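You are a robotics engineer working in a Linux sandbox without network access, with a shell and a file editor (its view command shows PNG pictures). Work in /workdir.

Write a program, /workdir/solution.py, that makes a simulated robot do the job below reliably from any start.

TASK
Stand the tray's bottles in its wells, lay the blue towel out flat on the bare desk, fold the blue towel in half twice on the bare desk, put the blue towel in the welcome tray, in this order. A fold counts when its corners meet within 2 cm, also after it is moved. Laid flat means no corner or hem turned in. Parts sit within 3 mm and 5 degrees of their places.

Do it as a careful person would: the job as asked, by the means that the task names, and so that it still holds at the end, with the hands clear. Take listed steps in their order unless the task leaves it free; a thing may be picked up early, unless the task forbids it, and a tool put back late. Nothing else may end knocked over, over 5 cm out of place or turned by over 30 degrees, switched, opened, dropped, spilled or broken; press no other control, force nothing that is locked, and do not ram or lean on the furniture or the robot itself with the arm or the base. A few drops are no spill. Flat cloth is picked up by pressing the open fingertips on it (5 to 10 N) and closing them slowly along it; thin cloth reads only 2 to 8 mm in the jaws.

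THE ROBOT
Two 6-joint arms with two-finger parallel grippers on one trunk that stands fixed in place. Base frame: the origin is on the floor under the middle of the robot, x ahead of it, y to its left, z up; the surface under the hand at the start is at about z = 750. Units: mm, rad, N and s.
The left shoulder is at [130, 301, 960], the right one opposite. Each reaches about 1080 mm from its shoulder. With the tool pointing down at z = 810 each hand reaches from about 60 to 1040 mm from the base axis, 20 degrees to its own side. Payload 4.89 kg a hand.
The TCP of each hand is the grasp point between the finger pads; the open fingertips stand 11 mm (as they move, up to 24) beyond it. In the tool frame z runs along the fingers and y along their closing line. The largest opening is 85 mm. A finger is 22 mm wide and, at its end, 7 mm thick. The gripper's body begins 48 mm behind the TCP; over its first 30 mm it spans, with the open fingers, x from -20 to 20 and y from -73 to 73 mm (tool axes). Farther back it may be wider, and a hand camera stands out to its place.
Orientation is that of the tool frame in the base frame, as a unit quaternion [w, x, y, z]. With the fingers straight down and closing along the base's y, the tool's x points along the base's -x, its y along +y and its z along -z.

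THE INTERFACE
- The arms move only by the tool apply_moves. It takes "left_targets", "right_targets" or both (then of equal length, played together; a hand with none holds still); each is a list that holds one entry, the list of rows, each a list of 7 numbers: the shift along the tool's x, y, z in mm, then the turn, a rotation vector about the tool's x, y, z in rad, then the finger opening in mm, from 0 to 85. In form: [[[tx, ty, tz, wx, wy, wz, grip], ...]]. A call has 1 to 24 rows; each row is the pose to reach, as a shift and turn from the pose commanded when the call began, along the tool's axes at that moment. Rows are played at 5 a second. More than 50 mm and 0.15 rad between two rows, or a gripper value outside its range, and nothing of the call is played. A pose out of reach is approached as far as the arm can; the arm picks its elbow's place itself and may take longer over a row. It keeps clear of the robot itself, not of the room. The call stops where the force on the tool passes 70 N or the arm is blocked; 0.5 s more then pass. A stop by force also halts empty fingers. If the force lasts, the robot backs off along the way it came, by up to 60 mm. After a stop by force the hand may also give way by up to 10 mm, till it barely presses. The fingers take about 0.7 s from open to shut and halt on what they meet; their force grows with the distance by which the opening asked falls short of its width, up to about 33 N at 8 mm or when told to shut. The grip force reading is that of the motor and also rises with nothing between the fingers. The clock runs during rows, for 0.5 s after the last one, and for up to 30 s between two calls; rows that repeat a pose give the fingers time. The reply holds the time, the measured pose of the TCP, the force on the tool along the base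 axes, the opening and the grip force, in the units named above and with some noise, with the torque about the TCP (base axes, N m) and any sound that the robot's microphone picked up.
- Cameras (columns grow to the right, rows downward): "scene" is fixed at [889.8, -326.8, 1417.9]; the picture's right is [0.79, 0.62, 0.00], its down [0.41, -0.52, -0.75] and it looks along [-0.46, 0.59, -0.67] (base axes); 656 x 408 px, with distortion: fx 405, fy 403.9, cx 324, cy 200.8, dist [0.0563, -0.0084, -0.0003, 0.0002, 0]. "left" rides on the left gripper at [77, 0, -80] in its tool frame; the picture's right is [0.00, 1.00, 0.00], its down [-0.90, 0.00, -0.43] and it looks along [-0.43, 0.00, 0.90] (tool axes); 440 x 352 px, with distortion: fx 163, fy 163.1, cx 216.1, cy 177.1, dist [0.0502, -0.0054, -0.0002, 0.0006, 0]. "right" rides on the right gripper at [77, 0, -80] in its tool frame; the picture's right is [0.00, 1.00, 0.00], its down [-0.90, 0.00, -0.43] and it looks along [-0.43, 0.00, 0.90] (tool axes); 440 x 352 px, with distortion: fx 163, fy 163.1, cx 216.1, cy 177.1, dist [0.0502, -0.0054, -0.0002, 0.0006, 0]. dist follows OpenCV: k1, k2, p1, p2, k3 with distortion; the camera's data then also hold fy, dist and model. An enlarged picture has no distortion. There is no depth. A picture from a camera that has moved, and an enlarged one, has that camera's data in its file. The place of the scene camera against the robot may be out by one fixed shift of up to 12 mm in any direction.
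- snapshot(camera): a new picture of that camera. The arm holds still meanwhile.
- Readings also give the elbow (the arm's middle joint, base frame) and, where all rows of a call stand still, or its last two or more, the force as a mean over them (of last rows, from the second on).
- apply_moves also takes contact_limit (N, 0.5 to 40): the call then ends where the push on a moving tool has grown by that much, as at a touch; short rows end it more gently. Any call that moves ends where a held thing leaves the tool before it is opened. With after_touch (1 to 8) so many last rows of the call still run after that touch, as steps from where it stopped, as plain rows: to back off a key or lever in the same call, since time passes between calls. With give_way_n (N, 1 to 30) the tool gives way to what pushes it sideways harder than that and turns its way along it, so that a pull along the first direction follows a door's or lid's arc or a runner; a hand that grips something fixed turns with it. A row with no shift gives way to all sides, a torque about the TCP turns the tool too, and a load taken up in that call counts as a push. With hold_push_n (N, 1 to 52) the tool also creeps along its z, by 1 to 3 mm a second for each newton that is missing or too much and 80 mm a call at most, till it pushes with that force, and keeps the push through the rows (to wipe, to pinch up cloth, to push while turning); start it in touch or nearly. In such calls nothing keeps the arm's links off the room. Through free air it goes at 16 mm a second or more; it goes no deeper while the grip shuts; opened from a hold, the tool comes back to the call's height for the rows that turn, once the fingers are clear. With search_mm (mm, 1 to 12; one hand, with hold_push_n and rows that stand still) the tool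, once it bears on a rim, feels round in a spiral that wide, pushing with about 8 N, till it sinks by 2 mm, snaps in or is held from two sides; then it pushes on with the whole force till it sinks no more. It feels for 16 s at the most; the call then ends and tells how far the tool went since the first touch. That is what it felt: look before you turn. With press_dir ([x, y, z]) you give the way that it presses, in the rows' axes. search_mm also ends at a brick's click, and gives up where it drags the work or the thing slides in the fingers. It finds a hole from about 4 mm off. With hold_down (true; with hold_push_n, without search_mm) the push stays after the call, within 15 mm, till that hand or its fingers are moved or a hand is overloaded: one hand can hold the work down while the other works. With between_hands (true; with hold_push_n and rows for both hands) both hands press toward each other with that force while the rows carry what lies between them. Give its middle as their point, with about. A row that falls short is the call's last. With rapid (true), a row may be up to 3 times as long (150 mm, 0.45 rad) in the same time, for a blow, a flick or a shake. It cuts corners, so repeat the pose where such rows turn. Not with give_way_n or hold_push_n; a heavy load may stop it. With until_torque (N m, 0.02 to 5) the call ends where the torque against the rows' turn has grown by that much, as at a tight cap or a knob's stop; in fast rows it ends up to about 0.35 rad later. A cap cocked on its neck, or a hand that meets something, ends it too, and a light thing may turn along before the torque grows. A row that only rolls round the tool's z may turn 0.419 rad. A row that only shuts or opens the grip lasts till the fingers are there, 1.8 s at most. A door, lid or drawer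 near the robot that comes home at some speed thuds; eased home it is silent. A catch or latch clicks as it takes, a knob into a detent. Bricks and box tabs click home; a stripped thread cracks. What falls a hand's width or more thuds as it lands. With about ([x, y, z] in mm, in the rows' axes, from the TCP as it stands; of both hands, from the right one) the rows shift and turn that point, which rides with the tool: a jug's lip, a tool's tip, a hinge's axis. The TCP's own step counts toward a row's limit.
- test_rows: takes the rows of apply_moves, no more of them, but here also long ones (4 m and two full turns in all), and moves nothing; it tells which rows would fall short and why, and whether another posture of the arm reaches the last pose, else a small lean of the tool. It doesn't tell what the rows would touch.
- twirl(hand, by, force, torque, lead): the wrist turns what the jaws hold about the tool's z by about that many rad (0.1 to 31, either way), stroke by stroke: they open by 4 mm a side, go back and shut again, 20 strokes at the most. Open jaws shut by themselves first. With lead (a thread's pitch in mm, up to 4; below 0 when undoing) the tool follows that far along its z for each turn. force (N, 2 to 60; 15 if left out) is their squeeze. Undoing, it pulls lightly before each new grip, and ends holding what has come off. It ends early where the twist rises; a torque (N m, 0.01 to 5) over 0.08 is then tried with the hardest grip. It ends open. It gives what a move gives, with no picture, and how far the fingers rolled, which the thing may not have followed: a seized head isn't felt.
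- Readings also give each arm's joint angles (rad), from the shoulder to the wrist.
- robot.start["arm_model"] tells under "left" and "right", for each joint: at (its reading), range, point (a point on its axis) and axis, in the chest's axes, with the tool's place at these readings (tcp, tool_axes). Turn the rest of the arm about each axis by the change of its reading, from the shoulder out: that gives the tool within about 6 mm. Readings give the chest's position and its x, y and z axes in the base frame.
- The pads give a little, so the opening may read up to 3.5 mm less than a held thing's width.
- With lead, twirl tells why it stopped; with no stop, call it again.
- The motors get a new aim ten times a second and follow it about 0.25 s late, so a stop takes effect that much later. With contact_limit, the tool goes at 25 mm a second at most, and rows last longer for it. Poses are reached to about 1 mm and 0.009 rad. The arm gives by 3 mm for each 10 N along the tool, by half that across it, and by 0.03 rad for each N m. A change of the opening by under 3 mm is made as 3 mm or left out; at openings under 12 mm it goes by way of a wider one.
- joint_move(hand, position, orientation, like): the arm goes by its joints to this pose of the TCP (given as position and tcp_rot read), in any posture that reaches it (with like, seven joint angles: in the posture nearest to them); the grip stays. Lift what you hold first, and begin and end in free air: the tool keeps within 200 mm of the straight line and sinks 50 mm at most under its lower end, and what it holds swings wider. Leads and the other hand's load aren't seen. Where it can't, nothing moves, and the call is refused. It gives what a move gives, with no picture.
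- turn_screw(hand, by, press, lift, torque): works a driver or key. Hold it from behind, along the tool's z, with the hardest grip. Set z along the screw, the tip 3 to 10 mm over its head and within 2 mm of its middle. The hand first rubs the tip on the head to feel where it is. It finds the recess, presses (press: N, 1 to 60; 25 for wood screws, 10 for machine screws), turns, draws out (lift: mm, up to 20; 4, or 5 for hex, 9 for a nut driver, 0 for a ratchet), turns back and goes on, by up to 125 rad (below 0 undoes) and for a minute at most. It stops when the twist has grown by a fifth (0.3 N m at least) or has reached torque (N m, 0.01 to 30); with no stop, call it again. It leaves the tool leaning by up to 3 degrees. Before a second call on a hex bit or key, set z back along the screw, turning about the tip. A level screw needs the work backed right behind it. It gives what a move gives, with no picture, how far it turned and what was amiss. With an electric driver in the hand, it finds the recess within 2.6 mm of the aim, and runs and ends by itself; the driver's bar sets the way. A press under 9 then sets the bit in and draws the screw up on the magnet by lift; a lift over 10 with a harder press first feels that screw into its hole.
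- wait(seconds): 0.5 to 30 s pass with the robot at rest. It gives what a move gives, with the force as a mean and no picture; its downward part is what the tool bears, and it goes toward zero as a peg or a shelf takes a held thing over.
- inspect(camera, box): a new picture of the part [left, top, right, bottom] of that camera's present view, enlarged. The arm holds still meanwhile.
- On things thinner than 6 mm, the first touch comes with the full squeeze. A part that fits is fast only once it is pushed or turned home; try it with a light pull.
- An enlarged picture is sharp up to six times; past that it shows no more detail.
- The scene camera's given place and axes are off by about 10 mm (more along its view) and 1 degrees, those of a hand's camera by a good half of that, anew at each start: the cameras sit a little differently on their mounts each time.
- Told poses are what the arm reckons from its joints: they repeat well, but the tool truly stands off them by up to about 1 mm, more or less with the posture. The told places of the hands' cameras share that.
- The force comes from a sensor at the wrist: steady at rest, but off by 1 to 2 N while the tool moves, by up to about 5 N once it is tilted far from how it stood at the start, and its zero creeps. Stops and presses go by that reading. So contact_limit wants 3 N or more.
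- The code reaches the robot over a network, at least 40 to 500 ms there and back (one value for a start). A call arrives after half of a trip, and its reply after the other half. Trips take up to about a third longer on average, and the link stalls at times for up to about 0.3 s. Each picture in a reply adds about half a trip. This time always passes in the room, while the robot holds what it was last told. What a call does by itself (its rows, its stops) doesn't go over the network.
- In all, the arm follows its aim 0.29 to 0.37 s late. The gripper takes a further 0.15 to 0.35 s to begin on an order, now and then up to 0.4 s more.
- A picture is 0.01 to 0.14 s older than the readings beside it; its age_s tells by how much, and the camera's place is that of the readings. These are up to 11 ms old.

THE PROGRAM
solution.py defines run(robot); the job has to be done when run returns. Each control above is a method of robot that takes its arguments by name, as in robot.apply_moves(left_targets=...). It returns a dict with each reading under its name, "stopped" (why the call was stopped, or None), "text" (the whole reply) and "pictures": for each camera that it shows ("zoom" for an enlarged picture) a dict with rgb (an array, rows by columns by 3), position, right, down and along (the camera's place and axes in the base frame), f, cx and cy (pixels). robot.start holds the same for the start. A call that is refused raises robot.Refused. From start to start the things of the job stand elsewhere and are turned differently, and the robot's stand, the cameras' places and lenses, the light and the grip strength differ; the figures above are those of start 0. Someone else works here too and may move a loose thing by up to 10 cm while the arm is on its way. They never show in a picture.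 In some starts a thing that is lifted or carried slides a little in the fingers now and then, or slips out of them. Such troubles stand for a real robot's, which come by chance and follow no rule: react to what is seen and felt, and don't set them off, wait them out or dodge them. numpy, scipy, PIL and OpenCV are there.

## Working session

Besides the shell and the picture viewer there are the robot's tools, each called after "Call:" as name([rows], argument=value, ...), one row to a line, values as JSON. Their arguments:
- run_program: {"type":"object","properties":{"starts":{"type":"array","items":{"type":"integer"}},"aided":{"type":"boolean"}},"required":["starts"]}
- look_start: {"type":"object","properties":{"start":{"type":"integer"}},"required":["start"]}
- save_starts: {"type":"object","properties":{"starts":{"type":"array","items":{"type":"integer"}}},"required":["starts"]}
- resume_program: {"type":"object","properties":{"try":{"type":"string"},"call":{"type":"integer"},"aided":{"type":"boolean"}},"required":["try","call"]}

Start 0 reads:
t: 0.0
left_position: [446.3, 492.5, 1088.7]
left_tcp_rot: [0.0, 0.0, 1.0, 0.0]
left_force: [0.0, 0.0, 0.0]
left_wrist_torque: [0.0, 0.0, 0.0]
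left_opening: 85.1
left_gripper_force: 0.0
left_joint angles: [-0.534, -0.288, 0.0, 1.953, 1.665, 1.571, -0.534]
left_elbow: [-40.0, 353.0, 1367.0]
right_position: [560.7, -6.8, 1051.2]
right_tcp_rot: [0.001, 0.001, 1.0, 0.001]
right_force: [0.0, 0.0, 0.0]
right_wrist_torque: [0.0, 0.0, 0.0]
right_opening: 85.1
right_gripper_force: 0.2
right_joint angles: [0.482, 0.356, 0.0, 1.382, 1.74, 1.569, 0.483]
right_elbow: [187.7, -345.1, 1358.2]
chest position: [-0.1, 0.0, 960.0]
chest axes: [[1.0, -0.0002, 0.0], [0.0002, 1.0, 0.0], [0.0, 0.0, 1.0]]
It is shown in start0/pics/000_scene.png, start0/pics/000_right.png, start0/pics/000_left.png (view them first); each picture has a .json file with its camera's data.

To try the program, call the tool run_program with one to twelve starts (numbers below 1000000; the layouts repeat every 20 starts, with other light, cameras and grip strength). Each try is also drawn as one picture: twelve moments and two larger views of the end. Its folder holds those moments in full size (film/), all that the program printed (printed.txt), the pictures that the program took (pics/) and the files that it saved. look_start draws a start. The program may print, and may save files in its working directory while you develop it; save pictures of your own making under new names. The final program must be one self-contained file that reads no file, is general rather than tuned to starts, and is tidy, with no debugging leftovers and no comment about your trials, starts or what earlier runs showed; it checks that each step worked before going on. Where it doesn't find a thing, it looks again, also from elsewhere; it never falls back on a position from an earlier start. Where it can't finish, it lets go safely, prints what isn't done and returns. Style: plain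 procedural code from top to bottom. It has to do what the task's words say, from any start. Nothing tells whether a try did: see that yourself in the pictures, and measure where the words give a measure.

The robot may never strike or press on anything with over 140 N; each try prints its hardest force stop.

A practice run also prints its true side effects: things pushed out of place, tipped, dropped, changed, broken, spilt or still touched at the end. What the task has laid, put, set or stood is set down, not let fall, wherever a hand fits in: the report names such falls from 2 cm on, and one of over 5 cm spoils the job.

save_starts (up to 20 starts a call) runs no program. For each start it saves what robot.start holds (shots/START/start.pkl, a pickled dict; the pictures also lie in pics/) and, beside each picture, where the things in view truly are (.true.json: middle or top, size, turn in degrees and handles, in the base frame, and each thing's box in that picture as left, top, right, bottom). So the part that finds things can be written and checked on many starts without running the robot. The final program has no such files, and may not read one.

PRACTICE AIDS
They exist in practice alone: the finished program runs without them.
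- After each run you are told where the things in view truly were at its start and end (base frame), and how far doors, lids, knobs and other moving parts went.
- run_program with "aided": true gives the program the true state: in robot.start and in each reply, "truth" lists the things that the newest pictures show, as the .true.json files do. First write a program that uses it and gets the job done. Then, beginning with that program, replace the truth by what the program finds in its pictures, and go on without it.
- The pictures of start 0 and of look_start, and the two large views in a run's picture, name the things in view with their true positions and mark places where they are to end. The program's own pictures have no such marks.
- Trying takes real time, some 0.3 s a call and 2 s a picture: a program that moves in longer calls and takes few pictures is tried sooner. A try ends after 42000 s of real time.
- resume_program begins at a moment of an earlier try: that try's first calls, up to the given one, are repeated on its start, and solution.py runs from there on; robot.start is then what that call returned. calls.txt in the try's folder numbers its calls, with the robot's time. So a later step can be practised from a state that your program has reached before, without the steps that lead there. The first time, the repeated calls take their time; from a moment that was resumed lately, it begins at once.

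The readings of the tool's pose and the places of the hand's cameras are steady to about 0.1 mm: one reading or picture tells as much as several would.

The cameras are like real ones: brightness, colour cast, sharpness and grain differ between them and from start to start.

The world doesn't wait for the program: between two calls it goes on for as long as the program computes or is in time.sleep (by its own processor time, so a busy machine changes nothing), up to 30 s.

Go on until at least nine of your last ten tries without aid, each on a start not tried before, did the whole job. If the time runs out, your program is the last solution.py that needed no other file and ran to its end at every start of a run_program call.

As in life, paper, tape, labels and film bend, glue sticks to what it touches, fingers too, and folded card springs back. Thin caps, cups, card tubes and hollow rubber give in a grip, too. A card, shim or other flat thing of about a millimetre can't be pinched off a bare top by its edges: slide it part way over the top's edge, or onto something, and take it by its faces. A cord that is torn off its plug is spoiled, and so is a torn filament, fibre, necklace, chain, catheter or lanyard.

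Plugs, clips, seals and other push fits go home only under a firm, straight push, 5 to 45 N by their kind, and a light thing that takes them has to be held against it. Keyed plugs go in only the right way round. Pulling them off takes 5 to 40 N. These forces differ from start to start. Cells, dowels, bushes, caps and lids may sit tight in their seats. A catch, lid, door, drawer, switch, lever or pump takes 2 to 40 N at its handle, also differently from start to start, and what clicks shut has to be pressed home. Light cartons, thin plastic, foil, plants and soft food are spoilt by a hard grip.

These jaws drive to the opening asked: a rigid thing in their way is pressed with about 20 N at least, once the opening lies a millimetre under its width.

```bash
cd /workdir; ls -laR . | head -50; for f in start0/pics/*.json; do echo $f; cat $f; echo; done; nproc; free -g; python3 -V; pip list 2>/dev/null
```

```text
.:
total 16
drwxr-xr-x  4 agent agent 4096 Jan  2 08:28 .
drwxr-xr-x 22 root  root  4096 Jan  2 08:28 ..
drwxr-xr-x  2 agent agent 4096 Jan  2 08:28 pics
drwxr-xr-x  3 agent agent 4096 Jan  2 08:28 start0

./pics:
total 8
drwxr-xr-x 2 agent agent 4096 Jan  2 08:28 .
drwxr-xr-x 4 agent agent 4096 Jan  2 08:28 ..

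./start0:
total 12
drwxr-xr-x 3 agent agent 4096 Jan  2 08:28 .
drwxr-xr-x 4 agent agent 4096 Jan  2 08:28 ..
drwxr-xr-x 2 agent agent 4096 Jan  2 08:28 pics

./start0/pics:
total 760
drwxr-xr-x 2 agent agent   4096 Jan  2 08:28 .
drwxr-xr-x 3 agent agent   4096 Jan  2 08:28 ..
-rw-r--r-- 1 agent agent    272 Jan  1  1970 000_left.json
-rw-r--r-- 1 agent agent 195106 Jan  1  1970 000_left.png
-rw-r--r-- 1 agent agent    271 Jan  1  1970 000_right.json
-rw-r--r-- 1 agent agent 197401 Jan  1  1970 000_right.png
-rw-r--r-- 1 agent agent    273 Jan  1  1970 000_scene.json
-rw-r--r-- 1 agent agent 358671 Jan  1  1970 000_scene.png
start0/pics/000_left.json
{"position": [369.5, 491.7, 1169.3], "right": [0.0012, 1.0, 0.0008], "down": [0.9028, -0.0013, 0.4301], "along": [0.4301, 0.0002, -0.9028], "f": 163.0, "cx": 216.1, "cy": 177.1, "fy": 163.1, "dist": [0.0502, -0.0054, -0.0002, 0.0006, 0], "model": "radial", "age_s": 0.048}
start0/pics/000_right.json
{"position": [482.3, -7.3, 1130.5], "right": [0.0011, 1.0, 0.0026], "down": [0.9022, -0.0021, 0.4313], "along": [0.4313, 0.0018, -0.9022], "f": 163.0, "cx": 216.1, "cy": 177.1, "fy": 163.1, "dist": [0.0502, -0.0054, -0.0002, 0.0006, 0], "model": "radial", "age_s": 0.051}
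start0/pics/000_scene.json
{"position": [889.8, -326.8, 1417.9], "right": [0.7862, 0.618, 0.0], "down": [0.411, -0.5229, -0.7468], "along": [-0.4615, 0.5871, -0.6651], "f": 405.0, "cx": 324.0, "cy": 200.8, "fy": 403.9, "dist": [0.0563, -0.0084, -0.0003, 0.0002, 0], "model": "radial", "age_s": 0.026}
2
               total        used        free      shared  buff/cache   available
Mem:               3           0           3           0           0           3
Swap:              0           0           0
Python 3.13.15
```

View /workdir/start0/pics/000_scene.png

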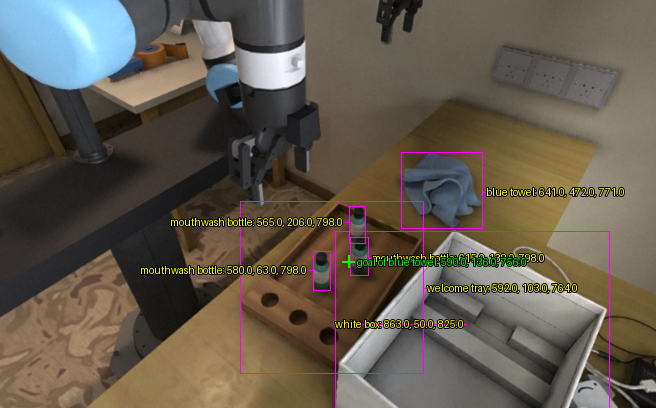

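View /workdir/start0/pics/000_right.png

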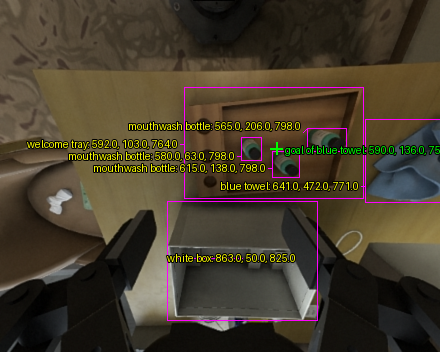

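View /workdir/start0/pics/000_left.png

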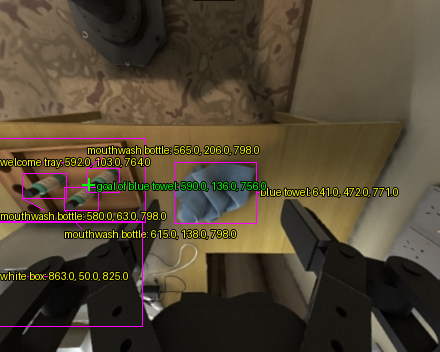

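Call:
save_starts(starts=[0,1,2,3,4,5,6,7,8,9,10,11,12,13,14,15,16,17,18,19])

```text
shots/0: start.pkl, pics/000_scene.true.json, pics/000_right.true.json, pics/000_left.true.json
shots/1: start.pkl, pics/000_scene.true.json, pics/000_right.true.json, pics/000_left.true.json
shots/2: start.pkl, pics/000_scene.true.json, pics/000_right.true.json, pics/000_left.true.json
shots/3: start.pkl, pics/000_scene.true.json, pics/000_right.true.json, pics/000_left.true.json
shots/4: start.pkl, pics/000_scene.true.json, pics/000_right.true.json, pics/000_left.true.json
shots/5: start.pkl, pics/000_scene.true.json, pics/000_right.true.json, pics/000_left.true.json
shots/6: start.pkl, pics/000_scene.true.json, pics/000_right.true.json, pics/000_left.true.json
shots/7: start.pkl, pics/000_scene.true.json, pics/000_right.true.json, pics/000_left.true.json
shots/8: start.pkl, pics/000_scene.true.json, pics/000_right.true.json, pics/000_left.true.json
shots/9: start.pkl, pics/000_scene.true.json, pics/000_right.true.json, pics/000_left.true.json
shots/10: start.pkl, pics/000_scene.true.json, pics/000_right.true.json, pics/000_left.true.json
shots/11: start.pkl, pics/000_scene.true.json, pics/000_right.true.json, pics/000_left.true.json
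shots/12: start.pkl, pics/000_scene.true.json, pics/000_right.true.json, pics/000_left.true.json
shots/13: start.pkl, pics/000_scene.true.json, pics/000_right.true.json, pics/000_left.true.json
shots/14: start.pkl, pics/000_scene.true.json, pics/000_right.true.json, pics/000_left.true.json
shots/15: start.pkl, pics/000_scene.true.json, pics/000_right.true.json, pics/000_left.true.json
shots/16: start.pkl, pics/000_scene.true.json, pics/000_right.true.json, pics/000_left.true.json
shots/17: start.pkl, pics/000_scene.true.json, pics/000_right.true.json, pics/000_left.true.json
shots/18: start.pkl, pics/000_scene.true.json, pics/000_right.true.json, pics/000_left.true.json
shots/19: start.pkl, pics/000_scene.true.json, pics/000_right.true.json, pics/000_left.true.json
```

```bash
cd /workdir; ls -R shots/0; cat shots/0/pics/000_scene.true.json; echo; python3 -c "
import pickle
s=pickle.load(open('shots/0/start.pkl','rb'))
for k,v in s.items():
    if k=='pictures':
        for c,p in v.items(): print(c,{a:(b.shape if hasattr(b,'shape') else b) for a,b in p.items()})
    else: print(k,repr(v))
"; python3 -c "
import numpy,scipy,cv2,PIL;print(numpy.__version__,scipy.__version__,cv2.__version__,PIL.__version__)
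import importlib
for m in ['matplotlib','skimage','sklearn','mujoco','torch','numba']:
    try: importlib.import_module(m); print(m,'ok')
    except Exception as e: print(m,'no')
"
```

```text
shots/0:
pics
start.pkl

shots/0/pics:
000_left.json
000_left.png
000_left.true.json
000_right.json
000_right.png
000_right.true.json
000_scene.json
000_scene.png
000_scene.true.json
{"time_s": 0.0, "things": [{"name": "welcome tray", "centre": [592.0, 103.0, 764.0], "size": [330.0, 210.0, 28.0], "yaw": -86.0, "tilt": 0, "foot_top_z": [750.0, 778.0], "box": [240, 201, 423, 373]}, {"name": "mouthwash bottle", "centre": [565.0, 206.0, 798.0], "size": [30.0, 30.0, 84.0], "yaw": -86.0, "tilt": 0, "foot_top_z": [756.0, 840.0], "box": [349, 206, 365, 243]}, {"name": "mouthwash bottle", "centre": [615.0, 138.0, 798.0], "size": [30.0, 30.0, 84.0], "yaw": -86.0, "tilt": 0, "foot_top_z": [756.0, 840.0], "box": [350, 237, 368, 275]}, {"name": "mouthwash bottle", "centre": [580.0, 63.0, 798.0], "size": [30.0, 30.0, 84.0], "yaw": -86.0, "tilt": 0, "foot_top_z": [756.0, 840.0], "box": [313, 251, 330, 290]}, {"name": "blue towel", "centre": [641.0, 472.0, 771.0], "corners": [[731.0, 486.0, 756.0], [550.0, 595.0, 753.0], [539.0, 444.0, 761.0], [711.0, 371.0, 757.0]], "top_z": 827.0, "own_corners": [[656.0, 516.0, 753.0], [717.0, 399.0, 753.0], [638.0, 362.0, 753.0], [549.0, 562.0, 753.0]], "lies_open": 0.29, "box": [401, 152, 482, 228]}, {"name": "bare desk", "top": [665.0, 294.0, 750.0], "size": [1260.0, 426.0], "yaw": -90.0}, {"name": "welcome tray", "top": [590.0, 136.0, 756.0], "size": [248.0, 194.0], "yaw": -86.0}, {"name": "white box", "centre": [863.0, 50.0, 825.0], "size": [314.0, 234.0, 150.0], "yaw": -93.0, "tilt": 0, "foot_top_z": [750.0, 900.0], "box": [335, 231, 609, 414]}]}
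stopped None
text 't: 0.0\nleft_position: [446.3, 492.5, 1088.7]\nleft_tcp_rot: [0.0, 0.0, 1.0, 0.0]\nleft_force: [0.0, 0.0, 0.0]\nleft_wrist_torque: [0.0, 0.0, 0.0]\nleft_opening: 85.1\nleft_gripper_force: 0.0\nleft_joint angles: [-0.534, -0.288, 0.0, 1.953, 1.665, 1.571, -0.534]\nleft_elbow: [-40.0, 353.0, 1367.0]\nright_position: [560.7, -6.8, 1051.2]\nright_tcp_rot: [0.001, 0.001, 1.0, 0.001]\nright_force: [0.0, 0.0, 0.0]\nright_wrist_torque: [0.0, 0.0, 0.0]\nright_opening: 85.1\nright_gripper_force: 0.2\nright_joint angles: [0.482, 0.356, 0.0, 1.382, 1.74, 1.569, 0.483]\nright_elbow: [187.7, -345.1, 1358.2]\nchest position: [-0.1, 0.0, 960.0]\nchest axes: [[1.0, -0.0002, 0.0], [0.0002, 1.0, 0.0], [0.0, 0.0, 1.0]]'
t 0.0
left_position [446.3, 492.5, 1088.7]
left_tcp_rot [0.0, 0.0, 1.0, 0.0]
left_force [0.0, 0.0, 0.0]
left_wrist_torque [0.0, 0.0, 0.0]
left_opening 85.1
left_gripper_force 0.0
left_joint angles [-0.534, -0.288, 0.0, 1.953, 1.665, 1.571, -0.534]
left_elbow [-40.0, 353.0, 1367.0]
right_position [560.7, -6.8, 1051.2]
right_tcp_rot [0.001, 0.001, 1.0, 0.001]
right_force [0.0, 0.0, 0.0]
right_wrist_torque [0.0, 0.0, 0.0]
right_opening 85.1
right_gripper_force 0.2
right_joint angles [0.482, 0.356, 0.0, 1.382, 1.74, 1.569, 0.483]
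right_elbow [187.7, -345.1, 1358.2]
chest position [-0.1, 0.0, 960.0]
chest axes [[1.0, -0.0002, 0.0], [0.0002, 1.0, 0.0], [0.0, 0.0, 1.0]]
scene {'position': (3,), 'right': (3,), 'down': (3,), 'along': (3,), 'f': 405.0, 'cx': 324.0, 'cy': 200.8, 'fy': 403.9, 'dist': (5,), 'model': 'radial', 'age_s': 0.026, 'rgb': (408, 656, 3)}
right {'position': (3,), 'right': (3,), 'down': (3,), 'along': (3,), 'f': 163.0, 'cx': 216.1, 'cy': 177.1, 'fy': 163.1, 'dist': (5,), 'model': 'radial', 'age_s': 0.051, 'rgb': (352, 440, 3)}
left {'position': (3,), 'right': (3,), 'down': (3,), 'along': (3,), 'f': 163.0, 'cx': 216.1, 'cy': 177.1, 'fy': 163.1, 'dist': (5,), 'model': 'radial', 'age_s': 0.048, 'rgb': (352, 440, 3)}
arm_model {'left': {'at': [-0.53337, -0.28815, 0.0, 1.95267, 1.66487, 1.57062, -0.53372], 'range': [[-2.96706, 2.96706], [-1.65806, 1.95477], [0.0, 0.0], [0.03491, 2.86234], [-1.15192, 4.76475], [-2.96706, 2.96706], [-3.05433, 3.05433]], 'point': [[60.0, 420.0, 0.0], [130.2, 301.2, 0.0], [130.2, 301.2, 0.0], [-40.4, 352.6, 407.5], [295.7, 551.0, 370.8], [360.2, 441.7, 370.8], [446.4, 492.5, 270.8]], 'axis': [[0.0, 0.0, -1.0], [-0.5084, 0.8611, 0.0], [0.0, 0.0, 0.0], [-0.5084, 0.8611, 0.0], [0.5084, -0.8611, 0.0], [0.8611, 0.5084, 0.0003], [-0.0003, -0.0001, 1.0]], 'slides': [False, False, False, False, False, False, False], 'tcp': [446.4, 492.5, 128.7], 'tool_axes': [[-1.0, 0.0004, -0.0003], [0.0004, 1.0, 0.0001], [0.0003, 0.0001, -1.0]]}, 'right': {'at': [0.48206, 0.35605, 0.0, 1.3816, 1.73992, 1.56957, 0.48293], 'range': [[-2.96706, 2.96706], [-1.65806, 1.95477], [0.0, 0.0], [0.03491, 2.86234], [-1.15192, 4.76475], [-2.96706, 2.96706], [-3.05433, 3.05433]], 'point': [[60.0, -420.0, 0.0], [-4.0, -297.7, 0.0], [-4.0, -297.7, 0.0], [188.1, -345.1, 398.3], [530.6, -165.9, 333.2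], [471.7, -53.4, 333.2], [560.4, -6.8, 233.4]], 'axis': [[0.0, 0.0, 1.0], [-0.4636, 0.8861, 0.0], [0.0, 0.0, 0.0], [-0.4636, 0.8861, 0.0], [0.4636, -0.8861, 0.0], [-0.8861, -0.4636, -0.0022], [0.0014, 0.0021, -1.0]], 'slides': [False, False, False, False, False, False, False], 'tcp': [560.6, -6.5, 91.4], 'tool_axes': [[-1.0, 0.0008, -0.0014], [0.0008, 1.0, 0.0021], [0.0014, 0.0021, -1.0]]}}
2.3.5 1.16.1 4.12.0 12.3.0
matplotlib no
skimage no
sklearn no
mujoco ok
torch no
numba no
```

```bash
cd /workdir; python3 -c "
import json,pickle
for i in range(20):
    seen={}
    for c in ['scene','left','right']:
        t=json.load(open(f'shots/{i}/pics/000_{c}.true.json'))
        if i==0 and c=='scene': print(type(t))
        for o in (t if isinstance(t,list) else t['things']):
            o=dict(o); o.pop('box',None); seen[json.dumps(o)]=1
    s=pickle.load(open(f'shots/{i}/start.pkl','rb'))
    print('==',i,s['left_position'],s['right_position'],s['pictures']['scene']['position'])
    for k in seen: print('  ',k)
"
```

```text
<class 'dict'>
== 0 [446.3, 492.5, 1088.7] [560.7, -6.8, 1051.2] [ 889.8 -326.8 1417.9]
   {"name": "welcome tray", "centre": [592.0, 103.0, 764.0], "size": [330.0, 210.0, 28.0], "yaw": -86.0, "tilt": 0, "foot_top_z": [750.0, 778.0]}
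   {"name": "mouthwash bottle", "centre": [565.0, 206.0, 798.0], "size": [30.0, 30.0, 84.0], "yaw": -86.0, "tilt": 0, "foot_top_z": [756.0, 840.0]}
   {"name": "mouthwash bottle", "centre": [615.0, 138.0, 798.0], "size": [30.0, 30.0, 84.0], "yaw": -86.0, "tilt": 0, "foot_top_z": [756.0, 840.0]}
   {"name": "mouthwash bottle", "centre": [580.0, 63.0, 798.0], "size": [30.0, 30.0, 84.0], "yaw": -86.0, "tilt": 0, "foot_top_z": [756.0, 840.0]}
   {"name": "blue towel", "centre": [641.0, 472.0, 771.0], "corners": [[731.0, 486.0, 756.0], [550.0, 595.0, 753.0], [539.0, 444.0, 761.0], [711.0, 371.0, 757.0]], "top_z": 827.0, "own_corners": [[656.0, 516.0, 753.0], [717.0, 399.0, 753.0], [638.0, 362.0, 753.0], [549.0, 562.0, 753.0]], "lies_open": 0.29}
   {"name": "bare desk", "top": [665.0, 294.0, 750.0], "size": [1260.0, 426.0], "yaw": -90.0}
   {"name": "welcome tray", "top": [590.0, 136.0, 756.0], "size": [248.0, 194.0], "yaw": -86.0}
   {"name": "white box", "centre": [863.0, 50.0, 825.0], "size": [314.0, 234.0, 150.0], "yaw": -93.0, "tilt": 0, "foot_top_z": [750.0, 900.0]}
== 1 [544.5, 581.6, 1066.9] [468.9, 69.8, 1049.9] [ 798.6  703.4 1534. ]
   {"name": "welcome tray", "centre": [497.0, 210.0, 764.0], "size": [330.0, 210.0, 28.0], "yaw": -94.0, "tilt": 0, "foot_top_z": [750.0, 778.0]}
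   {"name": "mouthwash bottle", "centre": [485.0, 316.0, 798.0], "size": [30.0, 30.0, 84.0], "yaw": -94.0, "tilt": 0, "foot_top_z": [756.0, 840.0]}
   {"name": "mouthwash bottle", "centre": [525.0, 241.0, 798.0], "size": [30.0, 30.0, 84.0], "yaw": -94.0, "tilt": 0, "foot_top_z": [756.0, 840.0]}
   {"name": "mouthwash bottle", "centre": [479.0, 172.0, 798.0], "size": [30.0, 30.0, 84.0], "yaw": -94.0, "tilt": 0, "foot_top_z": [756.0, 840.0]}
   {"name": "blue towel", "centre": [519.0, 466.0, 772.0], "corners": [[592.0, 372.0, 753.0], [519.0, 572.0, 762.0], [406.0, 579.0, 753.0], [436.0, 402.0, 776.0]], "top_z": 822.0, "own_corners": [[527.0, 509.0, 753.0], [595.0, 401.0, 753.0], [514.0, 347.0, 790.0], [412.0, 546.0, 753.0]], "lies_open": 0.3}
   {"name": "bare desk", "top": [565.0, 294.0, 750.0], "size": [1260.0, 426.0], "yaw": -90.0}
   {"name": "welcome tray", "top": [500.0, 243.0, 756.0], "size": [248.0, 194.0], "yaw": -94.0}
   {"name": "white box", "centre": [763.0, 50.0, 825.0], "size": [314.0, 234.0, 150.0], "yaw": -93.0, "tilt": 0, "foot_top_z": [750.0, 900.0]}
== 2 [464.7, 530.1, 1078.5] [559.0, -44.2, 1064.9] [ 790.5 -264.3 1556. ]
   {"name": "welcome tray", "centre": [623.0, 103.0, 764.0], "size": [330.0, 210.0, 28.0], "yaw": -93.0, "tilt": 0, "foot_top_z": [750.0, 778.0]}
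   {"name": "mouthwash bottle", "centre": [609.0, 209.0, 798.0], "size": [30.0, 30.0, 84.0], "yaw": -93.0, "tilt": 0, "foot_top_z": [756.0, 840.0]}
   {"name": "mouthwash bottle", "centre": [650.0, 135.0, 798.0], "size": [30.0, 30.0, 84.0], "yaw": -93.0, "tilt": 0, "foot_top_z": [756.0, 840.0]}
   {"name": "mouthwash bottle", "centre": [606.0, 65.0, 798.0], "size": [30.0, 30.0, 84.0], "yaw": -93.0, "tilt": 0, "foot_top_z": [756.0, 840.0]}
   {"name": "blue towel", "centre": [659.0, 470.0, 771.0], "corners": [[737.0, 373.0, 764.0], [742.0, 497.0, 756.0], [551.0, 586.0, 753.0], [570.0, 412.0, 753.0]], "top_z": 823.0, "own_corners": [[663.0, 517.0, 753.0], [739.0, 413.0, 753.0], [665.0, 345.0, 756.0], [552.0, 554.0, 753.0]], "lies_open": 0.3}
   {"name": "bare desk", "top": [715.0, 294.0, 750.0], "size": [1260.0, 426.0], "yaw": -90.0}
   {"name": "welcome tray", "top": [625.0, 136.0, 756.0], "size": [248.0, 194.0], "yaw": -93.0}
== 3 [604.7, 401.2, 1016.5] [588.4, -124.2, 1086.9] [ 818.1 -417.1 1514.1]
   {"name": "welcome tray", "centre": [647.0, 2.0, 764.0], "size": [330.0, 210.0, 28.0], "yaw": -94.0, "tilt": 0, "foot_top_z": [750.0, 778.0]}
   {"name": "mouthwash bottle", "centre": [633.0, 108.0, 798.0], "size": [30.0, 30.0, 84.0], "yaw": -94.0, "tilt": 0, "foot_top_z": [756.0, 840.0]}
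   {"name": "mouthwash bottle", "centre": [673.0, 34.0, 798.0], "size": [30.0, 30.0, 84.0], "yaw": -94.0, "tilt": 0, "foot_top_z": [756.0, 840.0]}
   {"name": "mouthwash bottle", "centre": [629.0, -36.0, 798.0], "size": [30.0, 30.0, 84.0], "yaw": -94.0, "tilt": 0, "foot_top_z": [756.0, 840.0]}
   {"name": "blue towel", "centre": [664.0, 366.0, 770.0], "corners": [[735.0, 263.0, 762.0], [659.0, 472.0, 765.0], [544.0, 469.0, 767.0], [665.0, 242.0, 761.0]], "top_z": 819.0, "own_corners": [[672.0, 411.0, 753.0], [738.0, 304.0, 753.0], [665.0, 242.0, 761.0], [562.0, 442.0, 753.0]], "lies_open": 0.3}
   {"name": "bare desk", "top": [715.0, 194.0, 750.0], "size": [1260.0, 426.0], "yaw": -90.0}
   {"name": "welcome tray", "top": [649.0, 35.0, 756.0], "size": [248.0, 194.0], "yaw": -94.0}
   {"name": "white box", "centre": [912.0, -50.0, 825.0], "size": [314.0, 234.0, 150.0], "yaw": -93.0, "tilt": 0, "foot_top_z": [750.0, 900.0]}
== 4 [452.5, 467.6, 1084.8] [560.3, 1.7, 1081.4] [ 865.5 -305.1 1489.4]
   {"name": "welcome tray", "centre": [575.0, 53.0, 764.0], "size": [330.0, 210.0, 28.0], "yaw": -89.0, "tilt": 0, "foot_top_z": [750.0, 778.0]}
   {"name": "mouthwash bottle", "centre": [552.0, 158.0, 798.0], "size": [30.0, 30.0, 84.0], "yaw": -89.0, "tilt": 0, "foot_top_z": [756.0, 840.0]}
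   {"name": "mouthwash bottle", "centre": [599.0, 87.0, 798.0], "size": [30.0, 30.0, 84.0], "yaw": -89.0, "tilt": 0, "foot_top_z": [756.0, 840.0]}
   {"name": "mouthwash bottle", "centre": [561.0, 14.0, 798.0], "size": [30.0, 30.0, 84.0], "yaw": -89.0, "tilt": 0, "foot_top_z": [756.0, 840.0]}
   {"name": "blue towel", "centre": [635.0, 427.0, 771.0], "corners": [[699.0, 320.0, 761.0], [636.0, 535.0, 774.0], [525.0, 543.0, 753.0], [596.0, 331.0, 753.0]], "top_z": 821.0, "own_corners": [[638.0, 474.0, 753.0], [706.0, 362.0, 753.0], [641.0, 311.0, 754.0], [526.0, 510.0, 753.0]], "lies_open": 0.28}
   {"name": "bare desk", "top": [665.0, 244.0, 750.0], "size": [1260.0, 426.0], "yaw": -90.0}
   {"name": "welcome tray", "top": [574.0, 86.0, 756.0], "size": [248.0, 194.0], "yaw": -89.0}
   {"name": "white box", "centre": [862.0, 0.0, 825.0], "size": [314.0, 234.0, 150.0], "yaw": -93.0, "tilt": 0, "foot_top_z": [750.0, 900.0]}
== 5 [446.8, 430.2, 1040.2] [473.7, -3.8, 1121.5] [ 829.8  -91.8 1635.4]
   {"name": "welcome tray", "centre": [583.0, 102.0, 764.0], "size": [330.0, 210.0, 28.0], "yaw": -92.0, "tilt": 0, "foot_top_z": [750.0, 778.0]}
   {"name": "mouthwash bottle", "centre": [566.0, 208.0, 798.0], "size": [30.0, 30.0, 84.0], "yaw": -92.0, "tilt": 0, "foot_top_z": [756.0, 840.0]}
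   {"name": "mouthwash bottle", "centre": [609.0, 134.0, 798.0], "size": [30.0, 30.0, 84.0], "yaw": -92.0, "tilt": 0, "foot_top_z": [756.0, 840.0]}
   {"name": "mouthwash bottle", "centre": [567.0, 64.0, 798.0], "size": [30.0, 30.0, 84.0], "yaw": -92.0, "tilt": 0, "foot_top_z": [756.0, 840.0]}
   {"name": "blue towel", "centre": [609.0, 477.0, 771.0], "corners": [[673.0, 371.0, 761.0], [621.0, 577.0, 767.0], [501.0, 596.0, 753.0], [556.0, 392.0, 753.0]], "top_z": 821.0, "own_corners": [[613.0, 524.0, 753.0], [680.0, 412.0, 753.0], [613.0, 358.0, 755.0], [502.0, 563.0, 753.0]], "lies_open": 0.29}
   {"name": "bare desk", "top": [665.0, 294.0, 750.0], "size": [1260.0, 426.0], "yaw": -90.0}
   {"name": "welcome tray", "top": [584.0, 135.0, 756.0], "size": [248.0, 194.0], "yaw": -92.0}
== 6 [548.4, 514.9, 1120.4] [557.7, 54.8, 1063.6] [ 180.1  845.6 1409. ]
   {"name": "welcome tray", "centre": [629.0, 148.0, 764.0], "size": [330.0, 210.0, 28.0], "yaw": -84.0, "tilt": 0, "foot_top_z": [750.0, 778.0]}
   {"name": "mouthwash bottle", "centre": [598.0, 250.0, 798.0], "size": [30.0, 30.0, 84.0], "yaw": -84.0, "tilt": 0, "foot_top_z": [756.0, 840.0]}
   {"name": "mouthwash bottle", "centre": [650.0, 183.0, 798.0], "size": [30.0, 30.0, 84.0], "yaw": -84.0, "tilt": 0, "foot_top_z": [756.0, 840.0]}
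   {"name": "mouthwash bottle", "centre": [618.0, 107.0, 798.0], "size": [30.0, 30.0, 84.0], "yaw": -84.0, "tilt": 0, "foot_top_z": [756.0, 840.0]}
   {"name": "blue towel", "centre": [717.0, 511.0, 771.0], "corners": [[801.0, 534.0, 756.0], [614.0, 626.0, 753.0], [623.0, 468.0, 754.0], [787.0, 407.0, 764.0]], "top_z": 824.0, "own_corners": [[723.0, 557.0, 753.0], [794.0, 447.0, 753.0], [730.0, 392.0, 758.0], [614.0, 594.0, 754.0]], "lies_open": 0.29}
   {"name": "bare desk", "top": [715.0, 344.0, 750.0], "size": [1260.0, 426.0], "yaw": -90.0}
   {"name": "welcome tray", "top": [625.0, 180.0, 756.0], "size": [248.0, 194.0], "yaw": -84.0}
== 7 [369.3, 496.0, 1037.4] [467.1, 81.2, 1046.7] [ 795.2 -243.7 1491.7]
   {"name": "welcome tray", "centre": [584.0, 155.0, 764.0], "size": [330.0, 210.0, 28.0], "yaw": -91.0, "tilt": 0, "foot_top_z": [750.0, 778.0]}
   {"name": "mouthwash bottle", "centre": [565.0, 260.0, 798.0], "size": [30.0, 30.0, 84.0], "yaw": -91.0, "tilt": 0, "foot_top_z": [756.0, 840.0]}
   {"name": "mouthwash bottle", "centre": [609.0, 187.0, 798.0], "size": [30.0, 30.0, 84.0], "yaw": -91.0, "tilt": 0, "foot_top_z": [756.0, 840.0]}
   {"name": "mouthwash bottle", "centre": [568.0, 116.0, 798.0], "size": [30.0, 30.0, 84.0], "yaw": -91.0, "tilt": 0, "foot_top_z": [756.0, 840.0]}
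   {"name": "blue towel", "centre": [653.0, 527.0, 771.0], "corners": [[721.0, 420.0, 764.0], [652.0, 633.0, 764.0], [538.0, 637.0, 753.0], [603.0, 440.0, 753.0]], "top_z": 822.0, "own_corners": [[661.0, 571.0, 753.0], [729.0, 460.0, 753.0], [662.0, 410.0, 755.0], [545.0, 605.0, 753.0]], "lies_open": 0.3}
   {"name": "bare desk", "top": [665.0, 344.0, 750.0], "size": [1260.0, 426.0], "yaw": -90.0}
   {"name": "welcome tray", "top": [584.0, 188.0, 756.0], "size": [248.0, 194.0], "yaw": -91.0}
== 8 [522.8, 390.1, 1054.1] [473.0, -37.3, 1125.8] [ 922.7 -412.3 1392.5]
   {"name": "welcome tray", "centre": [587.0, 2.0, 764.0], "size": [330.0, 210.0, 28.0], "yaw": -92.0, "tilt": 0, "foot_top_z": [750.0, 778.0]}
   {"name": "mouthwash bottle", "centre": [570.0, 108.0, 798.0], "size": [30.0, 30.0, 84.0], "yaw": -92.0, "tilt": 0, "foot_top_z": [756.0, 840.0]}
   {"name": "mouthwash bottle", "centre": [613.0, 35.0, 798.0], "size": [30.0, 30.0, 84.0], "yaw": -92.0, "tilt": 0, "foot_top_z": [756.0, 840.0]}
   {"name": "mouthwash bottle", "centre": [571.0, -36.0, 798.0], "size": [30.0, 30.0, 84.0], "yaw": -92.0, "tilt": 0, "foot_top_z": [756.0, 840.0]}
   {"name": "blue towel", "centre": [620.0, 375.0, 772.0], "corners": [[704.0, 401.0, 755.0], [518.0, 500.0, 753.0], [525.0, 322.0, 767.0], [689.0, 274.0, 764.0]], "top_z": 827.0, "own_corners": [[626.0, 423.0, 753.0], [694.0, 312.0, 753.0], [633.0, 253.0, 771.0], [517.0, 467.0, 753.0]], "lies_open": 0.3}
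   {"name": "bare desk", "top": [665.0, 194.0, 750.0], "size": [1260.0, 426.0], "yaw": -90.0}
   {"name": "welcome tray", "top": [588.0, 35.0, 756.0], "size": [248.0, 194.0], "yaw": -92.0}
== 9 [473.9, 533.7, 1055.9] [560.2, -23.0, 1082.2] [ 910.5 -299.5 1468.6]
   {"name": "welcome tray", "centre": [634.0, 104.0, 764.0], "size": [330.0, 210.0, 28.0], "yaw": -85.0, "tilt": 0, "foot_top_z": [750.0, 778.0]}
   {"name": "mouthwash bottle", "centre": [605.0, 207.0, 798.0], "size": [30.0, 30.0, 84.0], "yaw": -85.0, "tilt": 0, "foot_top_z": [756.0, 840.0]}
   {"name": "mouthwash bottle", "centre": [656.0, 140.0, 798.0], "size": [30.0, 30.0, 84.0], "yaw": -85.0, "tilt": 0, "foot_top_z": [756.0, 840.0]}
   {"name": "mouthwash bottle", "centre": [623.0, 64.0, 798.0], "size": [30.0, 30.0, 84.0], "yaw": -85.0, "tilt": 0, "foot_top_z": [756.0, 840.0]}
   {"name": "blue towel", "centre": [661.0, 470.0, 770.0], "corners": [[734.0, 373.0, 753.0], [742.0, 500.0, 754.0], [550.0, 582.0, 753.0], [570.0, 405.0, 753.0]], "top_z": 822.0, "own_corners": [[664.0, 518.0, 753.0], [737.0, 417.0, 754.0], [690.0, 352.0, 753.0], [551.0, 549.0, 754.0]], "lies_open": 0.31}
   {"name": "bare desk", "top": [715.0, 294.0, 750.0], "size": [1260.0, 426.0], "yaw": -90.0}
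   {"name": "welcome tray", "top": [631.0, 137.0, 756.0], "size": [248.0, 194.0], "yaw": -85.0}
== 10 [545.5, 383.8, 1104.8] [552.3, -98.4, 1031.2] [1149.7   15.8 1486.9]
   {"name": "welcome tray", "centre": [641.0, 37.0, 764.0], "size": [330.0, 210.0, 28.0], "yaw": -94.0, "tilt": 0, "foot_top_z": [750.0, 778.0]}
   {"name": "mouthwash bottle", "centre": [628.0, 143.0, 798.0], "size": [30.0, 30.0, 84.0], "yaw": -94.0, "tilt": 0, "foot_top_z": [756.0, 840.0]}
   {"name": "mouthwash bottle", "centre": [668.0, 68.0, 798.0], "size": [30.0, 30.0, 84.0], "yaw": -94.0, "tilt": 0, "foot_top_z": [756.0, 840.0]}
   {"name": "mouthwash bottle", "centre": [623.0, -1.0, 798.0], "size": [30.0, 30.0, 84.0], "yaw": -94.0, "tilt": 0, "foot_top_z": [756.0, 840.0]}
   {"name": "blue towel", "centre": [680.0, 340.0, 770.0], "corners": [[758.0, 243.0, 764.0], [763.0, 367.0, 756.0], [572.0, 455.0, 753.0], [592.0, 281.0, 754.0]], "top_z": 822.0, "own_corners": [[684.0, 387.0, 753.0], [760.0, 283.0, 753.0], [686.0, 214.0, 756.0], [574.0, 422.0, 753.0]], "lies_open": 0.3}
   {"name": "bare desk", "top": [715.0, 144.0, 750.0], "size": [1260.0, 426.0], "yaw": -90.0}
   {"name": "welcome tray", "top": [643.0, 70.0, 756.0], "size": [248.0, 194.0], "yaw": -94.0}
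   {"name": "white box", "centre": [912.0, -100.0, 825.0], "size": [314.0, 234.0, 150.0], "yaw": -93.0, "tilt": 0, "foot_top_z": [750.0, 900.0]}
== 11 [683.9, 367.8, 1063.8] [552.1, -95.3, 1059.5] [1139.1 -610.9 1587.4]
   {"name": "welcome tray", "centre": [497.0, -68.0, 764.0], "size": [330.0, 210.0, 28.0], "yaw": -94.0, "tilt": 0, "foot_top_z": [750.0, 778.0]}
   {"name": "mouthwash bottle", "centre": [484.0, 38.0, 798.0], "size": [30.0, 30.0, 84.0], "yaw": -94.0, "tilt": 0, "foot_top_z": [756.0, 840.0]}
   {"name": "mouthwash bottle", "centre": [524.0, -37.0, 798.0], "size": [30.0, 30.0, 84.0], "yaw": -94.0, "tilt": 0, "foot_top_z": [756.0, 840.0]}
   {"name": "mouthwash bottle", "centre": [479.0, -106.0, 798.0], "size": [30.0, 30.0, 84.0], "yaw": -94.0, "tilt": 0, "foot_top_z": [756.0, 840.0]}
   {"name": "blue towel", "centre": [510.0, 312.0, 770.0], "corners": [[582.0, 209.0, 760.0], [506.0, 418.0, 764.0], [392.0, 423.0, 753.0], [431.0, 247.0, 773.0]], "top_z": 820.0, "own_corners": [[518.0, 358.0, 753.0], [584.0, 251.0, 754.0], [512.0, 190.0, 762.0], [403.0, 392.0, 753.0]], "lies_open": 0.31}
   {"name": "bare desk", "top": [565.0, 144.0, 750.0], "size": [1260.0, 426.0], "yaw": -90.0}
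   {"name": "welcome tray", "top": [499.0, -35.0, 756.0], "size": [248.0, 194.0], "yaw": -94.0}
   {"name": "white box", "centre": [762.0, -100.0, 825.0], "size": [314.0, 234.0, 150.0], "yaw": -93.0, "tilt": 0, "foot_top_z": [750.0, 900.0]}
   {"name": "thick USB cable", "centre": [870.0, 116.0, 759.0], "corners": [[991.0, 4.0, 780.0], [788.0, 268.0, 752.0], [743.0, 240.0, 752.0], [920.0, -58.0, 753.0]], "top_z": 789.0}
== 12 [570.5, 527.4, 1111.9] [559.8, 10.2, 1082.8] [1083.9 -453.8 2229.8]
   {"name": "welcome tray", "centre": [568.0, 104.0, 764.0], "size": [330.0, 210.0, 28.0], "yaw": -91.0, "tilt": 0, "foot_top_z": [750.0, 778.0]}
   {"name": "mouthwash bottle", "centre": [549.0, 209.0, 798.0], "size": [30.0, 30.0, 84.0], "yaw": -91.0, "tilt": 0, "foot_top_z": [756.0, 840.0]}
   {"name": "mouthwash bottle", "centre": [593.0, 137.0, 798.0], "size": [30.0, 30.0, 84.0], "yaw": -91.0, "tilt": 0, "foot_top_z": [756.0, 840.0]}
   {"name": "mouthwash bottle", "centre": [552.0, 65.0, 798.0], "size": [30.0, 30.0, 84.0], "yaw": -91.0, "tilt": 0, "foot_top_z": [756.0, 840.0]}
   {"name": "blue towel", "centre": [591.0, 472.0, 771.0], "corners": [[670.0, 375.0, 765.0], [673.0, 499.0, 755.0], [483.0, 583.0, 753.0], [506.0, 411.0, 753.0]], "top_z": 823.0, "own_corners": [[595.0, 518.0, 753.0], [672.0, 414.0, 753.0], [604.0, 350.0, 756.0], [484.0, 551.0, 753.0]], "lies_open": 0.29}
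   {"name": "bare desk", "top": [665.0, 294.0, 750.0], "size": [1260.0, 426.0], "yaw": -90.0}
   {"name": "welcome tray", "top": [568.0, 137.0, 756.0], "size": [248.0, 194.0], "yaw": -91.0}
   {"name": "white box", "centre": [863.0, 50.0, 825.0], "size": [314.0, 234.0, 150.0], "yaw": -93.0, "tilt": 0, "foot_top_z": [750.0, 900.0]}
== 13 [579.4, 477.9, 1034.8] [557.6, -54.6, 1060.8] [ -80.   627.1 1390.3]
   {"name": "welcome tray", "centre": [517.0, 40.0, 764.0], "size": [330.0, 210.0, 28.0], "yaw": -90.0, "tilt": 0, "foot_top_z": [750.0, 778.0]}
   {"name": "mouthwash bottle", "centre": [496.0, 145.0, 798.0], "size": [30.0, 30.0, 84.0], "yaw": -90.0, "tilt": 0, "foot_top_z": [756.0, 840.0]}
   {"name": "mouthwash bottle", "centre": [542.0, 73.0, 798.0], "size": [30.0, 30.0, 84.0], "yaw": -90.0, "tilt": 0, "foot_top_z": [756.0, 840.0]}
   {"name": "mouthwash bottle", "centre": [502.0, 1.0, 798.0], "size": [30.0, 30.0, 84.0], "yaw": -90.0, "tilt": 0, "foot_top_z": [756.0, 840.0]}
   {"name": "blue towel", "centre": [605.0, 416.0, 771.0], "corners": [[689.0, 435.0, 755.0], [508.0, 541.0, 753.0], [519.0, 357.0, 771.0], [669.0, 309.0, 761.0]], "top_z": 826.0, "own_corners": [[613.0, 463.0, 753.0], [676.0, 350.0, 754.0], [613.0, 300.0, 755.0], [508.0, 508.0, 753.0]], "lies_open": 0.3}
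   {"name": "bare desk", "top": [615.0, 244.0, 750.0], "size": [1260.0, 426.0], "yaw": -90.0}
   {"name": "welcome tray", "top": [517.0, 73.0, 756.0], "size": [248.0, 194.0], "yaw": -90.0}
   {"name": "white box", "centre": [812.0, 0.0, 825.0], "size": [314.0, 234.0, 150.0], "yaw": -93.0, "tilt": 0, "foot_top_z": [750.0, 900.0]}
== 14 [552.4, 464.3, 1019.7] [559.5, -37.4, 1024.8] [ 962.3  653.7 1501.2]
   {"name": "welcome tray", "centre": [607.0, 49.0, 764.0], "size": [330.0, 210.0, 28.0], "yaw": -87.0, "tilt": 0, "foot_top_z": [750.0, 778.0]}
   {"name": "mouthwash bottle", "centre": [582.0, 153.0, 798.0], "size": [30.0, 30.0, 84.0], "yaw": -87.0, "tilt": 0, "foot_top_z": [756.0, 840.0]}
   {"name": "mouthwash bottle", "centre": [630.0, 84.0, 798.0], "size": [30.0, 30.0, 84.0], "yaw": -87.0, "tilt": 0, "foot_top_z": [756.0, 840.0]}
   {"name": "mouthwash bottle", "centre": [594.0, 10.0, 798.0], "size": [30.0, 30.0, 84.0], "yaw": -87.0, "tilt": 0, "foot_top_z": [756.0, 840.0]}
   {"name": "blue towel", "centre": [632.0, 411.0, 770.0], "corners": [[720.0, 434.0, 755.0], [534.0, 527.0, 753.0], [549.0, 362.0, 779.0], [706.0, 315.0, 771.0]], "top_z": 815.0, "own_corners": [[643.0, 458.0, 753.0], [713.0, 348.0, 753.0], [641.0, 303.0, 756.0], [535.0, 494.0, 753.0]], "lies_open": 0.28}
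   {"name": "bare desk", "top": [665.0, 244.0, 750.0], "size": [1260.0, 426.0], "yaw": -90.0}
   {"name": "welcome tray", "top": [605.0, 82.0, 756.0], "size": [248.0, 194.0], "yaw": -87.0}
   {"name": "white box", "centre": [862.0, 0.0, 825.0], "size": [314.0, 234.0, 150.0], "yaw": -93.0, "tilt": 0, "foot_top_z": [750.0, 900.0]}
== 15 [572.5, 542.4, 1048.3] [560.4, 13.8, 1091.4] [ 934.8  -69.  1576.4]
   {"name": "welcome tray", "centre": [552.0, 70.0, 764.0], "size": [330.0, 210.0, 28.0], "yaw": -93.0, "tilt": 0, "foot_top_z": [750.0, 778.0]}
   {"name": "mouthwash bottle", "centre": [537.0, 175.0, 798.0], "size": [30.0, 30.0, 84.0], "yaw": -93.0, "tilt": 0, "foot_top_z": [756.0, 840.0]}
   {"name": "mouthwash bottle", "centre": [579.0, 101.0, 798.0], "size": [30.0, 30.0, 84.0], "yaw": -93.0, "tilt": 0, "foot_top_z": [756.0, 840.0]}
   {"name": "mouthwash bottle", "centre": [536.0, 31.0, 798.0], "size": [30.0, 30.0, 84.0], "yaw": -93.0, "tilt": 0, "foot_top_z": [756.0, 840.0]}
   {"name": "blue towel", "centre": [599.0, 384.0, 770.0], "corners": [[620.0, 482.0, 764.0], [506.0, 510.0, 753.0], [500.0, 333.0, 753.0], [668.0, 279.0, 757.0]], "top_z": 824.0, "own_corners": [[608.0, 431.0, 753.0], [671.0, 322.0, 754.0], [608.0, 260.0, 757.0], [505.0, 478.0, 753.0]], "lies_open": 0.31}
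   {"name": "bare desk", "top": [615.0, 194.0, 750.0], "size": [1260.0, 426.0], "yaw": -90.0}
   {"name": "welcome tray", "top": [554.0, 103.0, 756.0], "size": [248.0, 194.0], "yaw": -93.0}
   {"name": "white box", "centre": [812.0, -50.0, 825.0], "size": [314.0, 234.0, 150.0], "yaw": -93.0, "tilt": 0, "foot_top_z": [750.0, 900.0]}
== 16 [583.6, 422.8, 1026.9] [610.1, -142.5, 1098.2] [ 848.  -336.5 1543.7]
   {"name": "welcome tray", "centre": [627.0, 4.0, 764.0], "size": [330.0, 210.0, 28.0], "yaw": -88.0, "tilt": 0, "foot_top_z": [750.0, 778.0]}
   {"name": "mouthwash bottle", "centre": [605.0, 109.0, 798.0], "size": [30.0, 30.0, 84.0], "yaw": -88.0, "tilt": 0, "foot_top_z": [756.0, 840.0]}
   {"name": "mouthwash bottle", "centre": [651.0, 38.0, 798.0], "size": [30.0, 30.0, 84.0], "yaw": -88.0, "tilt": 0, "foot_top_z": [756.0, 840.0]}
   {"name": "mouthwash bottle", "centre": [613.0, -35.0, 798.0], "size": [30.0, 30.0, 84.0], "yaw": -88.0, "tilt": 0, "foot_top_z": [756.0, 840.0]}
   {"name": "blue towel", "centre": [702.0, 373.0, 771.0], "corners": [[766.0, 266.0, 761.0], [714.0, 472.0, 767.0], [595.0, 491.0, 753.0], [663.0, 276.0, 753.0]], "top_z": 821.0, "own_corners": [[705.0, 419.0, 753.0], [773.0, 308.0, 754.0], [709.0, 256.0, 753.0], [595.0, 458.0, 753.0]], "lies_open": 0.28}
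   {"name": "bare desk", "top": [715.0, 194.0, 750.0], "size": [1260.0, 426.0], "yaw": -90.0}
   {"name": "welcome tray", "top": [626.0, 37.0, 756.0], "size": [248.0, 194.0], "yaw": -88.0}
   {"name": "white box", "centre": [912.0, -50.0, 825.0], "size": [314.0, 234.0, 150.0], "yaw": -93.0, "tilt": 0, "foot_top_z": [750.0, 900.0]}
== 17 [522.5, 568.3, 1028.7] [560.2, 1.8, 1085.1] [ 903.8 -279.6 1379. ]
   {"name": "welcome tray", "centre": [580.0, 159.0, 764.0], "size": [330.0, 210.0, 28.0], "yaw": 94.0, "tilt": 0, "foot_top_z": [750.0, 778.0]}
   {"name": "mouthwash bottle", "centre": [607.0, 55.0, 798.0], "size": [30.0, 30.0, 84.0], "yaw": 94.0, "tilt": 0, "foot_top_z": [756.0, 840.0]}
   {"name": "mouthwash bottle", "centre": [557.0, 124.0, 798.0], "size": [30.0, 30.0, 84.0], "yaw": 94.0, "tilt": 0, "foot_top_z": [756.0, 840.0]}
   {"name": "mouthwash bottle", "centre": [592.0, 199.0, 798.0], "size": [30.0, 30.0, 84.0], "yaw": 94.0, "tilt": 0, "foot_top_z": [756.0, 840.0]}
   {"name": "blue towel", "centre": [618.0, 460.0, 771.0], "corners": [[702.0, 484.0, 756.0], [516.0, 579.0, 753.0], [526.0, 404.0, 754.0], [690.0, 360.0, 765.0]], "top_z": 822.0, "own_corners": [[625.0, 508.0, 753.0], [696.0, 398.0, 753.0], [622.0, 340.0, 755.0], [516.0, 547.0, 753.0]], "lies_open": 0.29}
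   {"name": "bare desk", "top": [665.0, 294.0, 750.0], "size": [1260.0, 426.0], "yaw": -90.0}
   {"name": "welcome tray", "top": [582.0, 126.0, 756.0], "size": [248.0, 194.0], "yaw": 94.0}
   {"name": "white box", "centre": [863.0, 50.0, 825.0], "size": [314.0, 234.0, 150.0], "yaw": -93.0, "tilt": 0, "foot_top_z": [750.0, 900.0]}
== 18 [490.6, 342.7, 1085.8] [471.3, -53.0, 1109.2] [ 956.  -348.  1420.2]
   {"name": "welcome tray", "centre": [558.0, -6.0, 764.0], "size": [330.0, 210.0, 28.0], "yaw": 93.0, "tilt": 0, "foot_top_z": [750.0, 778.0]}
   {"name": "mouthwash bottle", "centre": [583.0, -110.0, 798.0], "size": [30.0, 30.0, 84.0], "yaw": 93.0, "tilt": 0, "foot_top_z": [756.0, 840.0]}
   {"name": "mouthwash bottle", "centre": [534.0, -40.0, 798.0], "size": [30.0, 30.0, 84.0], "yaw": 93.0, "tilt": 0, "foot_top_z": [756.0, 840.0]}
   {"name": "mouthwash bottle", "centre": [571.0, 34.0, 798.0], "size": [30.0, 30.0, 84.0], "yaw": 93.0, "tilt": 0, "foot_top_z": [756.0, 840.0]}
   {"name": "blue towel", "centre": [585.0, 377.0, 771.0], "corners": [[649.0, 271.0, 761.0], [586.0, 485.0, 774.0], [475.0, 493.0, 753.0], [546.0, 281.0, 753.0]], "top_z": 821.0, "own_corners": [[588.0, 424.0, 753.0], [656.0, 312.0, 753.0], [591.0, 261.0, 754.0], [476.0, 460.0, 753.0]], "lies_open": 0.28}
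   {"name": "bare desk", "top": [615.0, 194.0, 750.0], "size": [1260.0, 426.0], "yaw": -90.0}
   {"name": "welcome tray", "top": [559.0, -39.0, 756.0], "size": [248.0, 194.0], "yaw": 93.0}
== 19 [405.3, 504.2, 1089.2] [465.5, 90.9, 1041.5] [ 936.2 -249.4 1345.2]
   {"name": "welcome tray", "centre": [532.0, 152.0, 764.0], "size": [330.0, 210.0, 28.0], "yaw": -93.0, "tilt": 0, "foot_top_z": [750.0, 778.0]}
   {"name": "mouthwash bottle", "centre": [517.0, 258.0, 798.0], "size": [30.0, 30.0, 84.0], "yaw": -93.0, "tilt": 0, "foot_top_z": [756.0, 840.0]}
   {"name": "mouthwash bottle", "centre": [559.0, 184.0, 798.0], "size": [30.0, 30.0, 84.0], "yaw": -93.0, "tilt": 0, "foot_top_z": [756.0, 840.0]}
   {"name": "mouthwash bottle", "centre": [515.0, 114.0, 798.0], "size": [30.0, 30.0, 84.0], "yaw": -93.0, "tilt": 0, "foot_top_z": [756.0, 840.0]}
   {"name": "blue towel", "centre": [585.0, 527.0, 771.0], "corners": [[649.0, 421.0, 761.0], [586.0, 635.0, 774.0], [475.0, 643.0, 753.0], [546.0, 431.0, 753.0]], "top_z": 821.0, "own_corners": [[588.0, 574.0, 753.0], [656.0, 462.0, 753.0], [591.0, 411.0, 754.0], [476.0, 610.0, 753.0]], "lies_open": 0.28}
   {"name": "bare desk", "top": [615.0, 344.0, 750.0], "size": [1260.0, 426.0], "yaw": -90.0}
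   {"name": "welcome tray", "top": [534.0, 185.0, 756.0], "size": [248.0, 194.0], "yaw": -93.0}
   {"name": "white box", "centre": [813.0, 100.0, 825.0], "size": [314.0, 234.0, 150.0], "yaw": -93.0, "tilt": 0, "foot_top_z": [750.0, 900.0]}
```

```bash
cd /workdir; mkdir -p dev view; cat > dev/montage.py <<'E'
import sys, cv2, numpy as np
def montage(ims, cols, out, scale=1.0, labels=None):
    ims=[cv2.resize(i,None,fx=scale,fy=scale,interpolation=cv2.INTER_AREA if scale<1 else cv2.INTER_CUBIC) for i in ims]
    h=max(i.shape[0] for i in ims); w=max(i.shape[1] for i in ims)
    rows=(len(ims)+cols-1)//cols
    M=np.zeros((rows*h,cols*w,3),np.uint8)
    for k,i in enumerate(ims):
        r,c=divmod(k,cols); M[r*h:r*h+i.shape[0],c*w:c*w+i.shape[1]]=i
        if labels: cv2.putText(M,str(labels[k]),(c*w+3,r*h+14),cv2.FONT_HERSHEY_SIMPLEX,0.5,(0,255,255),1,cv2.LINE_AA)
    cv2.imwrite(out,M)
if __name__=='__main__':
    out,cols,scale=sys.argv[1],int(sys.argv[2]),float(sys.argv[3])
    fs=sys.argv[4:]
    montage([cv2.imread(f) for f in fs],cols,out,scale,[f.replace('shots/','').replace('pics/','')[-28:] for f in fs])
E
python3 dev/montage.py view/scenes.png 4 0.7 $(for i in $(seq 0 19); do echo shots/$i/pics/000_scene.png; done)
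python3 dev/montage.py view/lefts.png 5 0.85 $(for i in $(seq 0 19); do echo shots/$i/pics/000_left.png; done)
python3 dev/montage.py view/rights.png 5 0.85 $(for i in $(seq 0 19); do echo shots/$i/pics/000_right.png; done)
```

```text
(no output)
```

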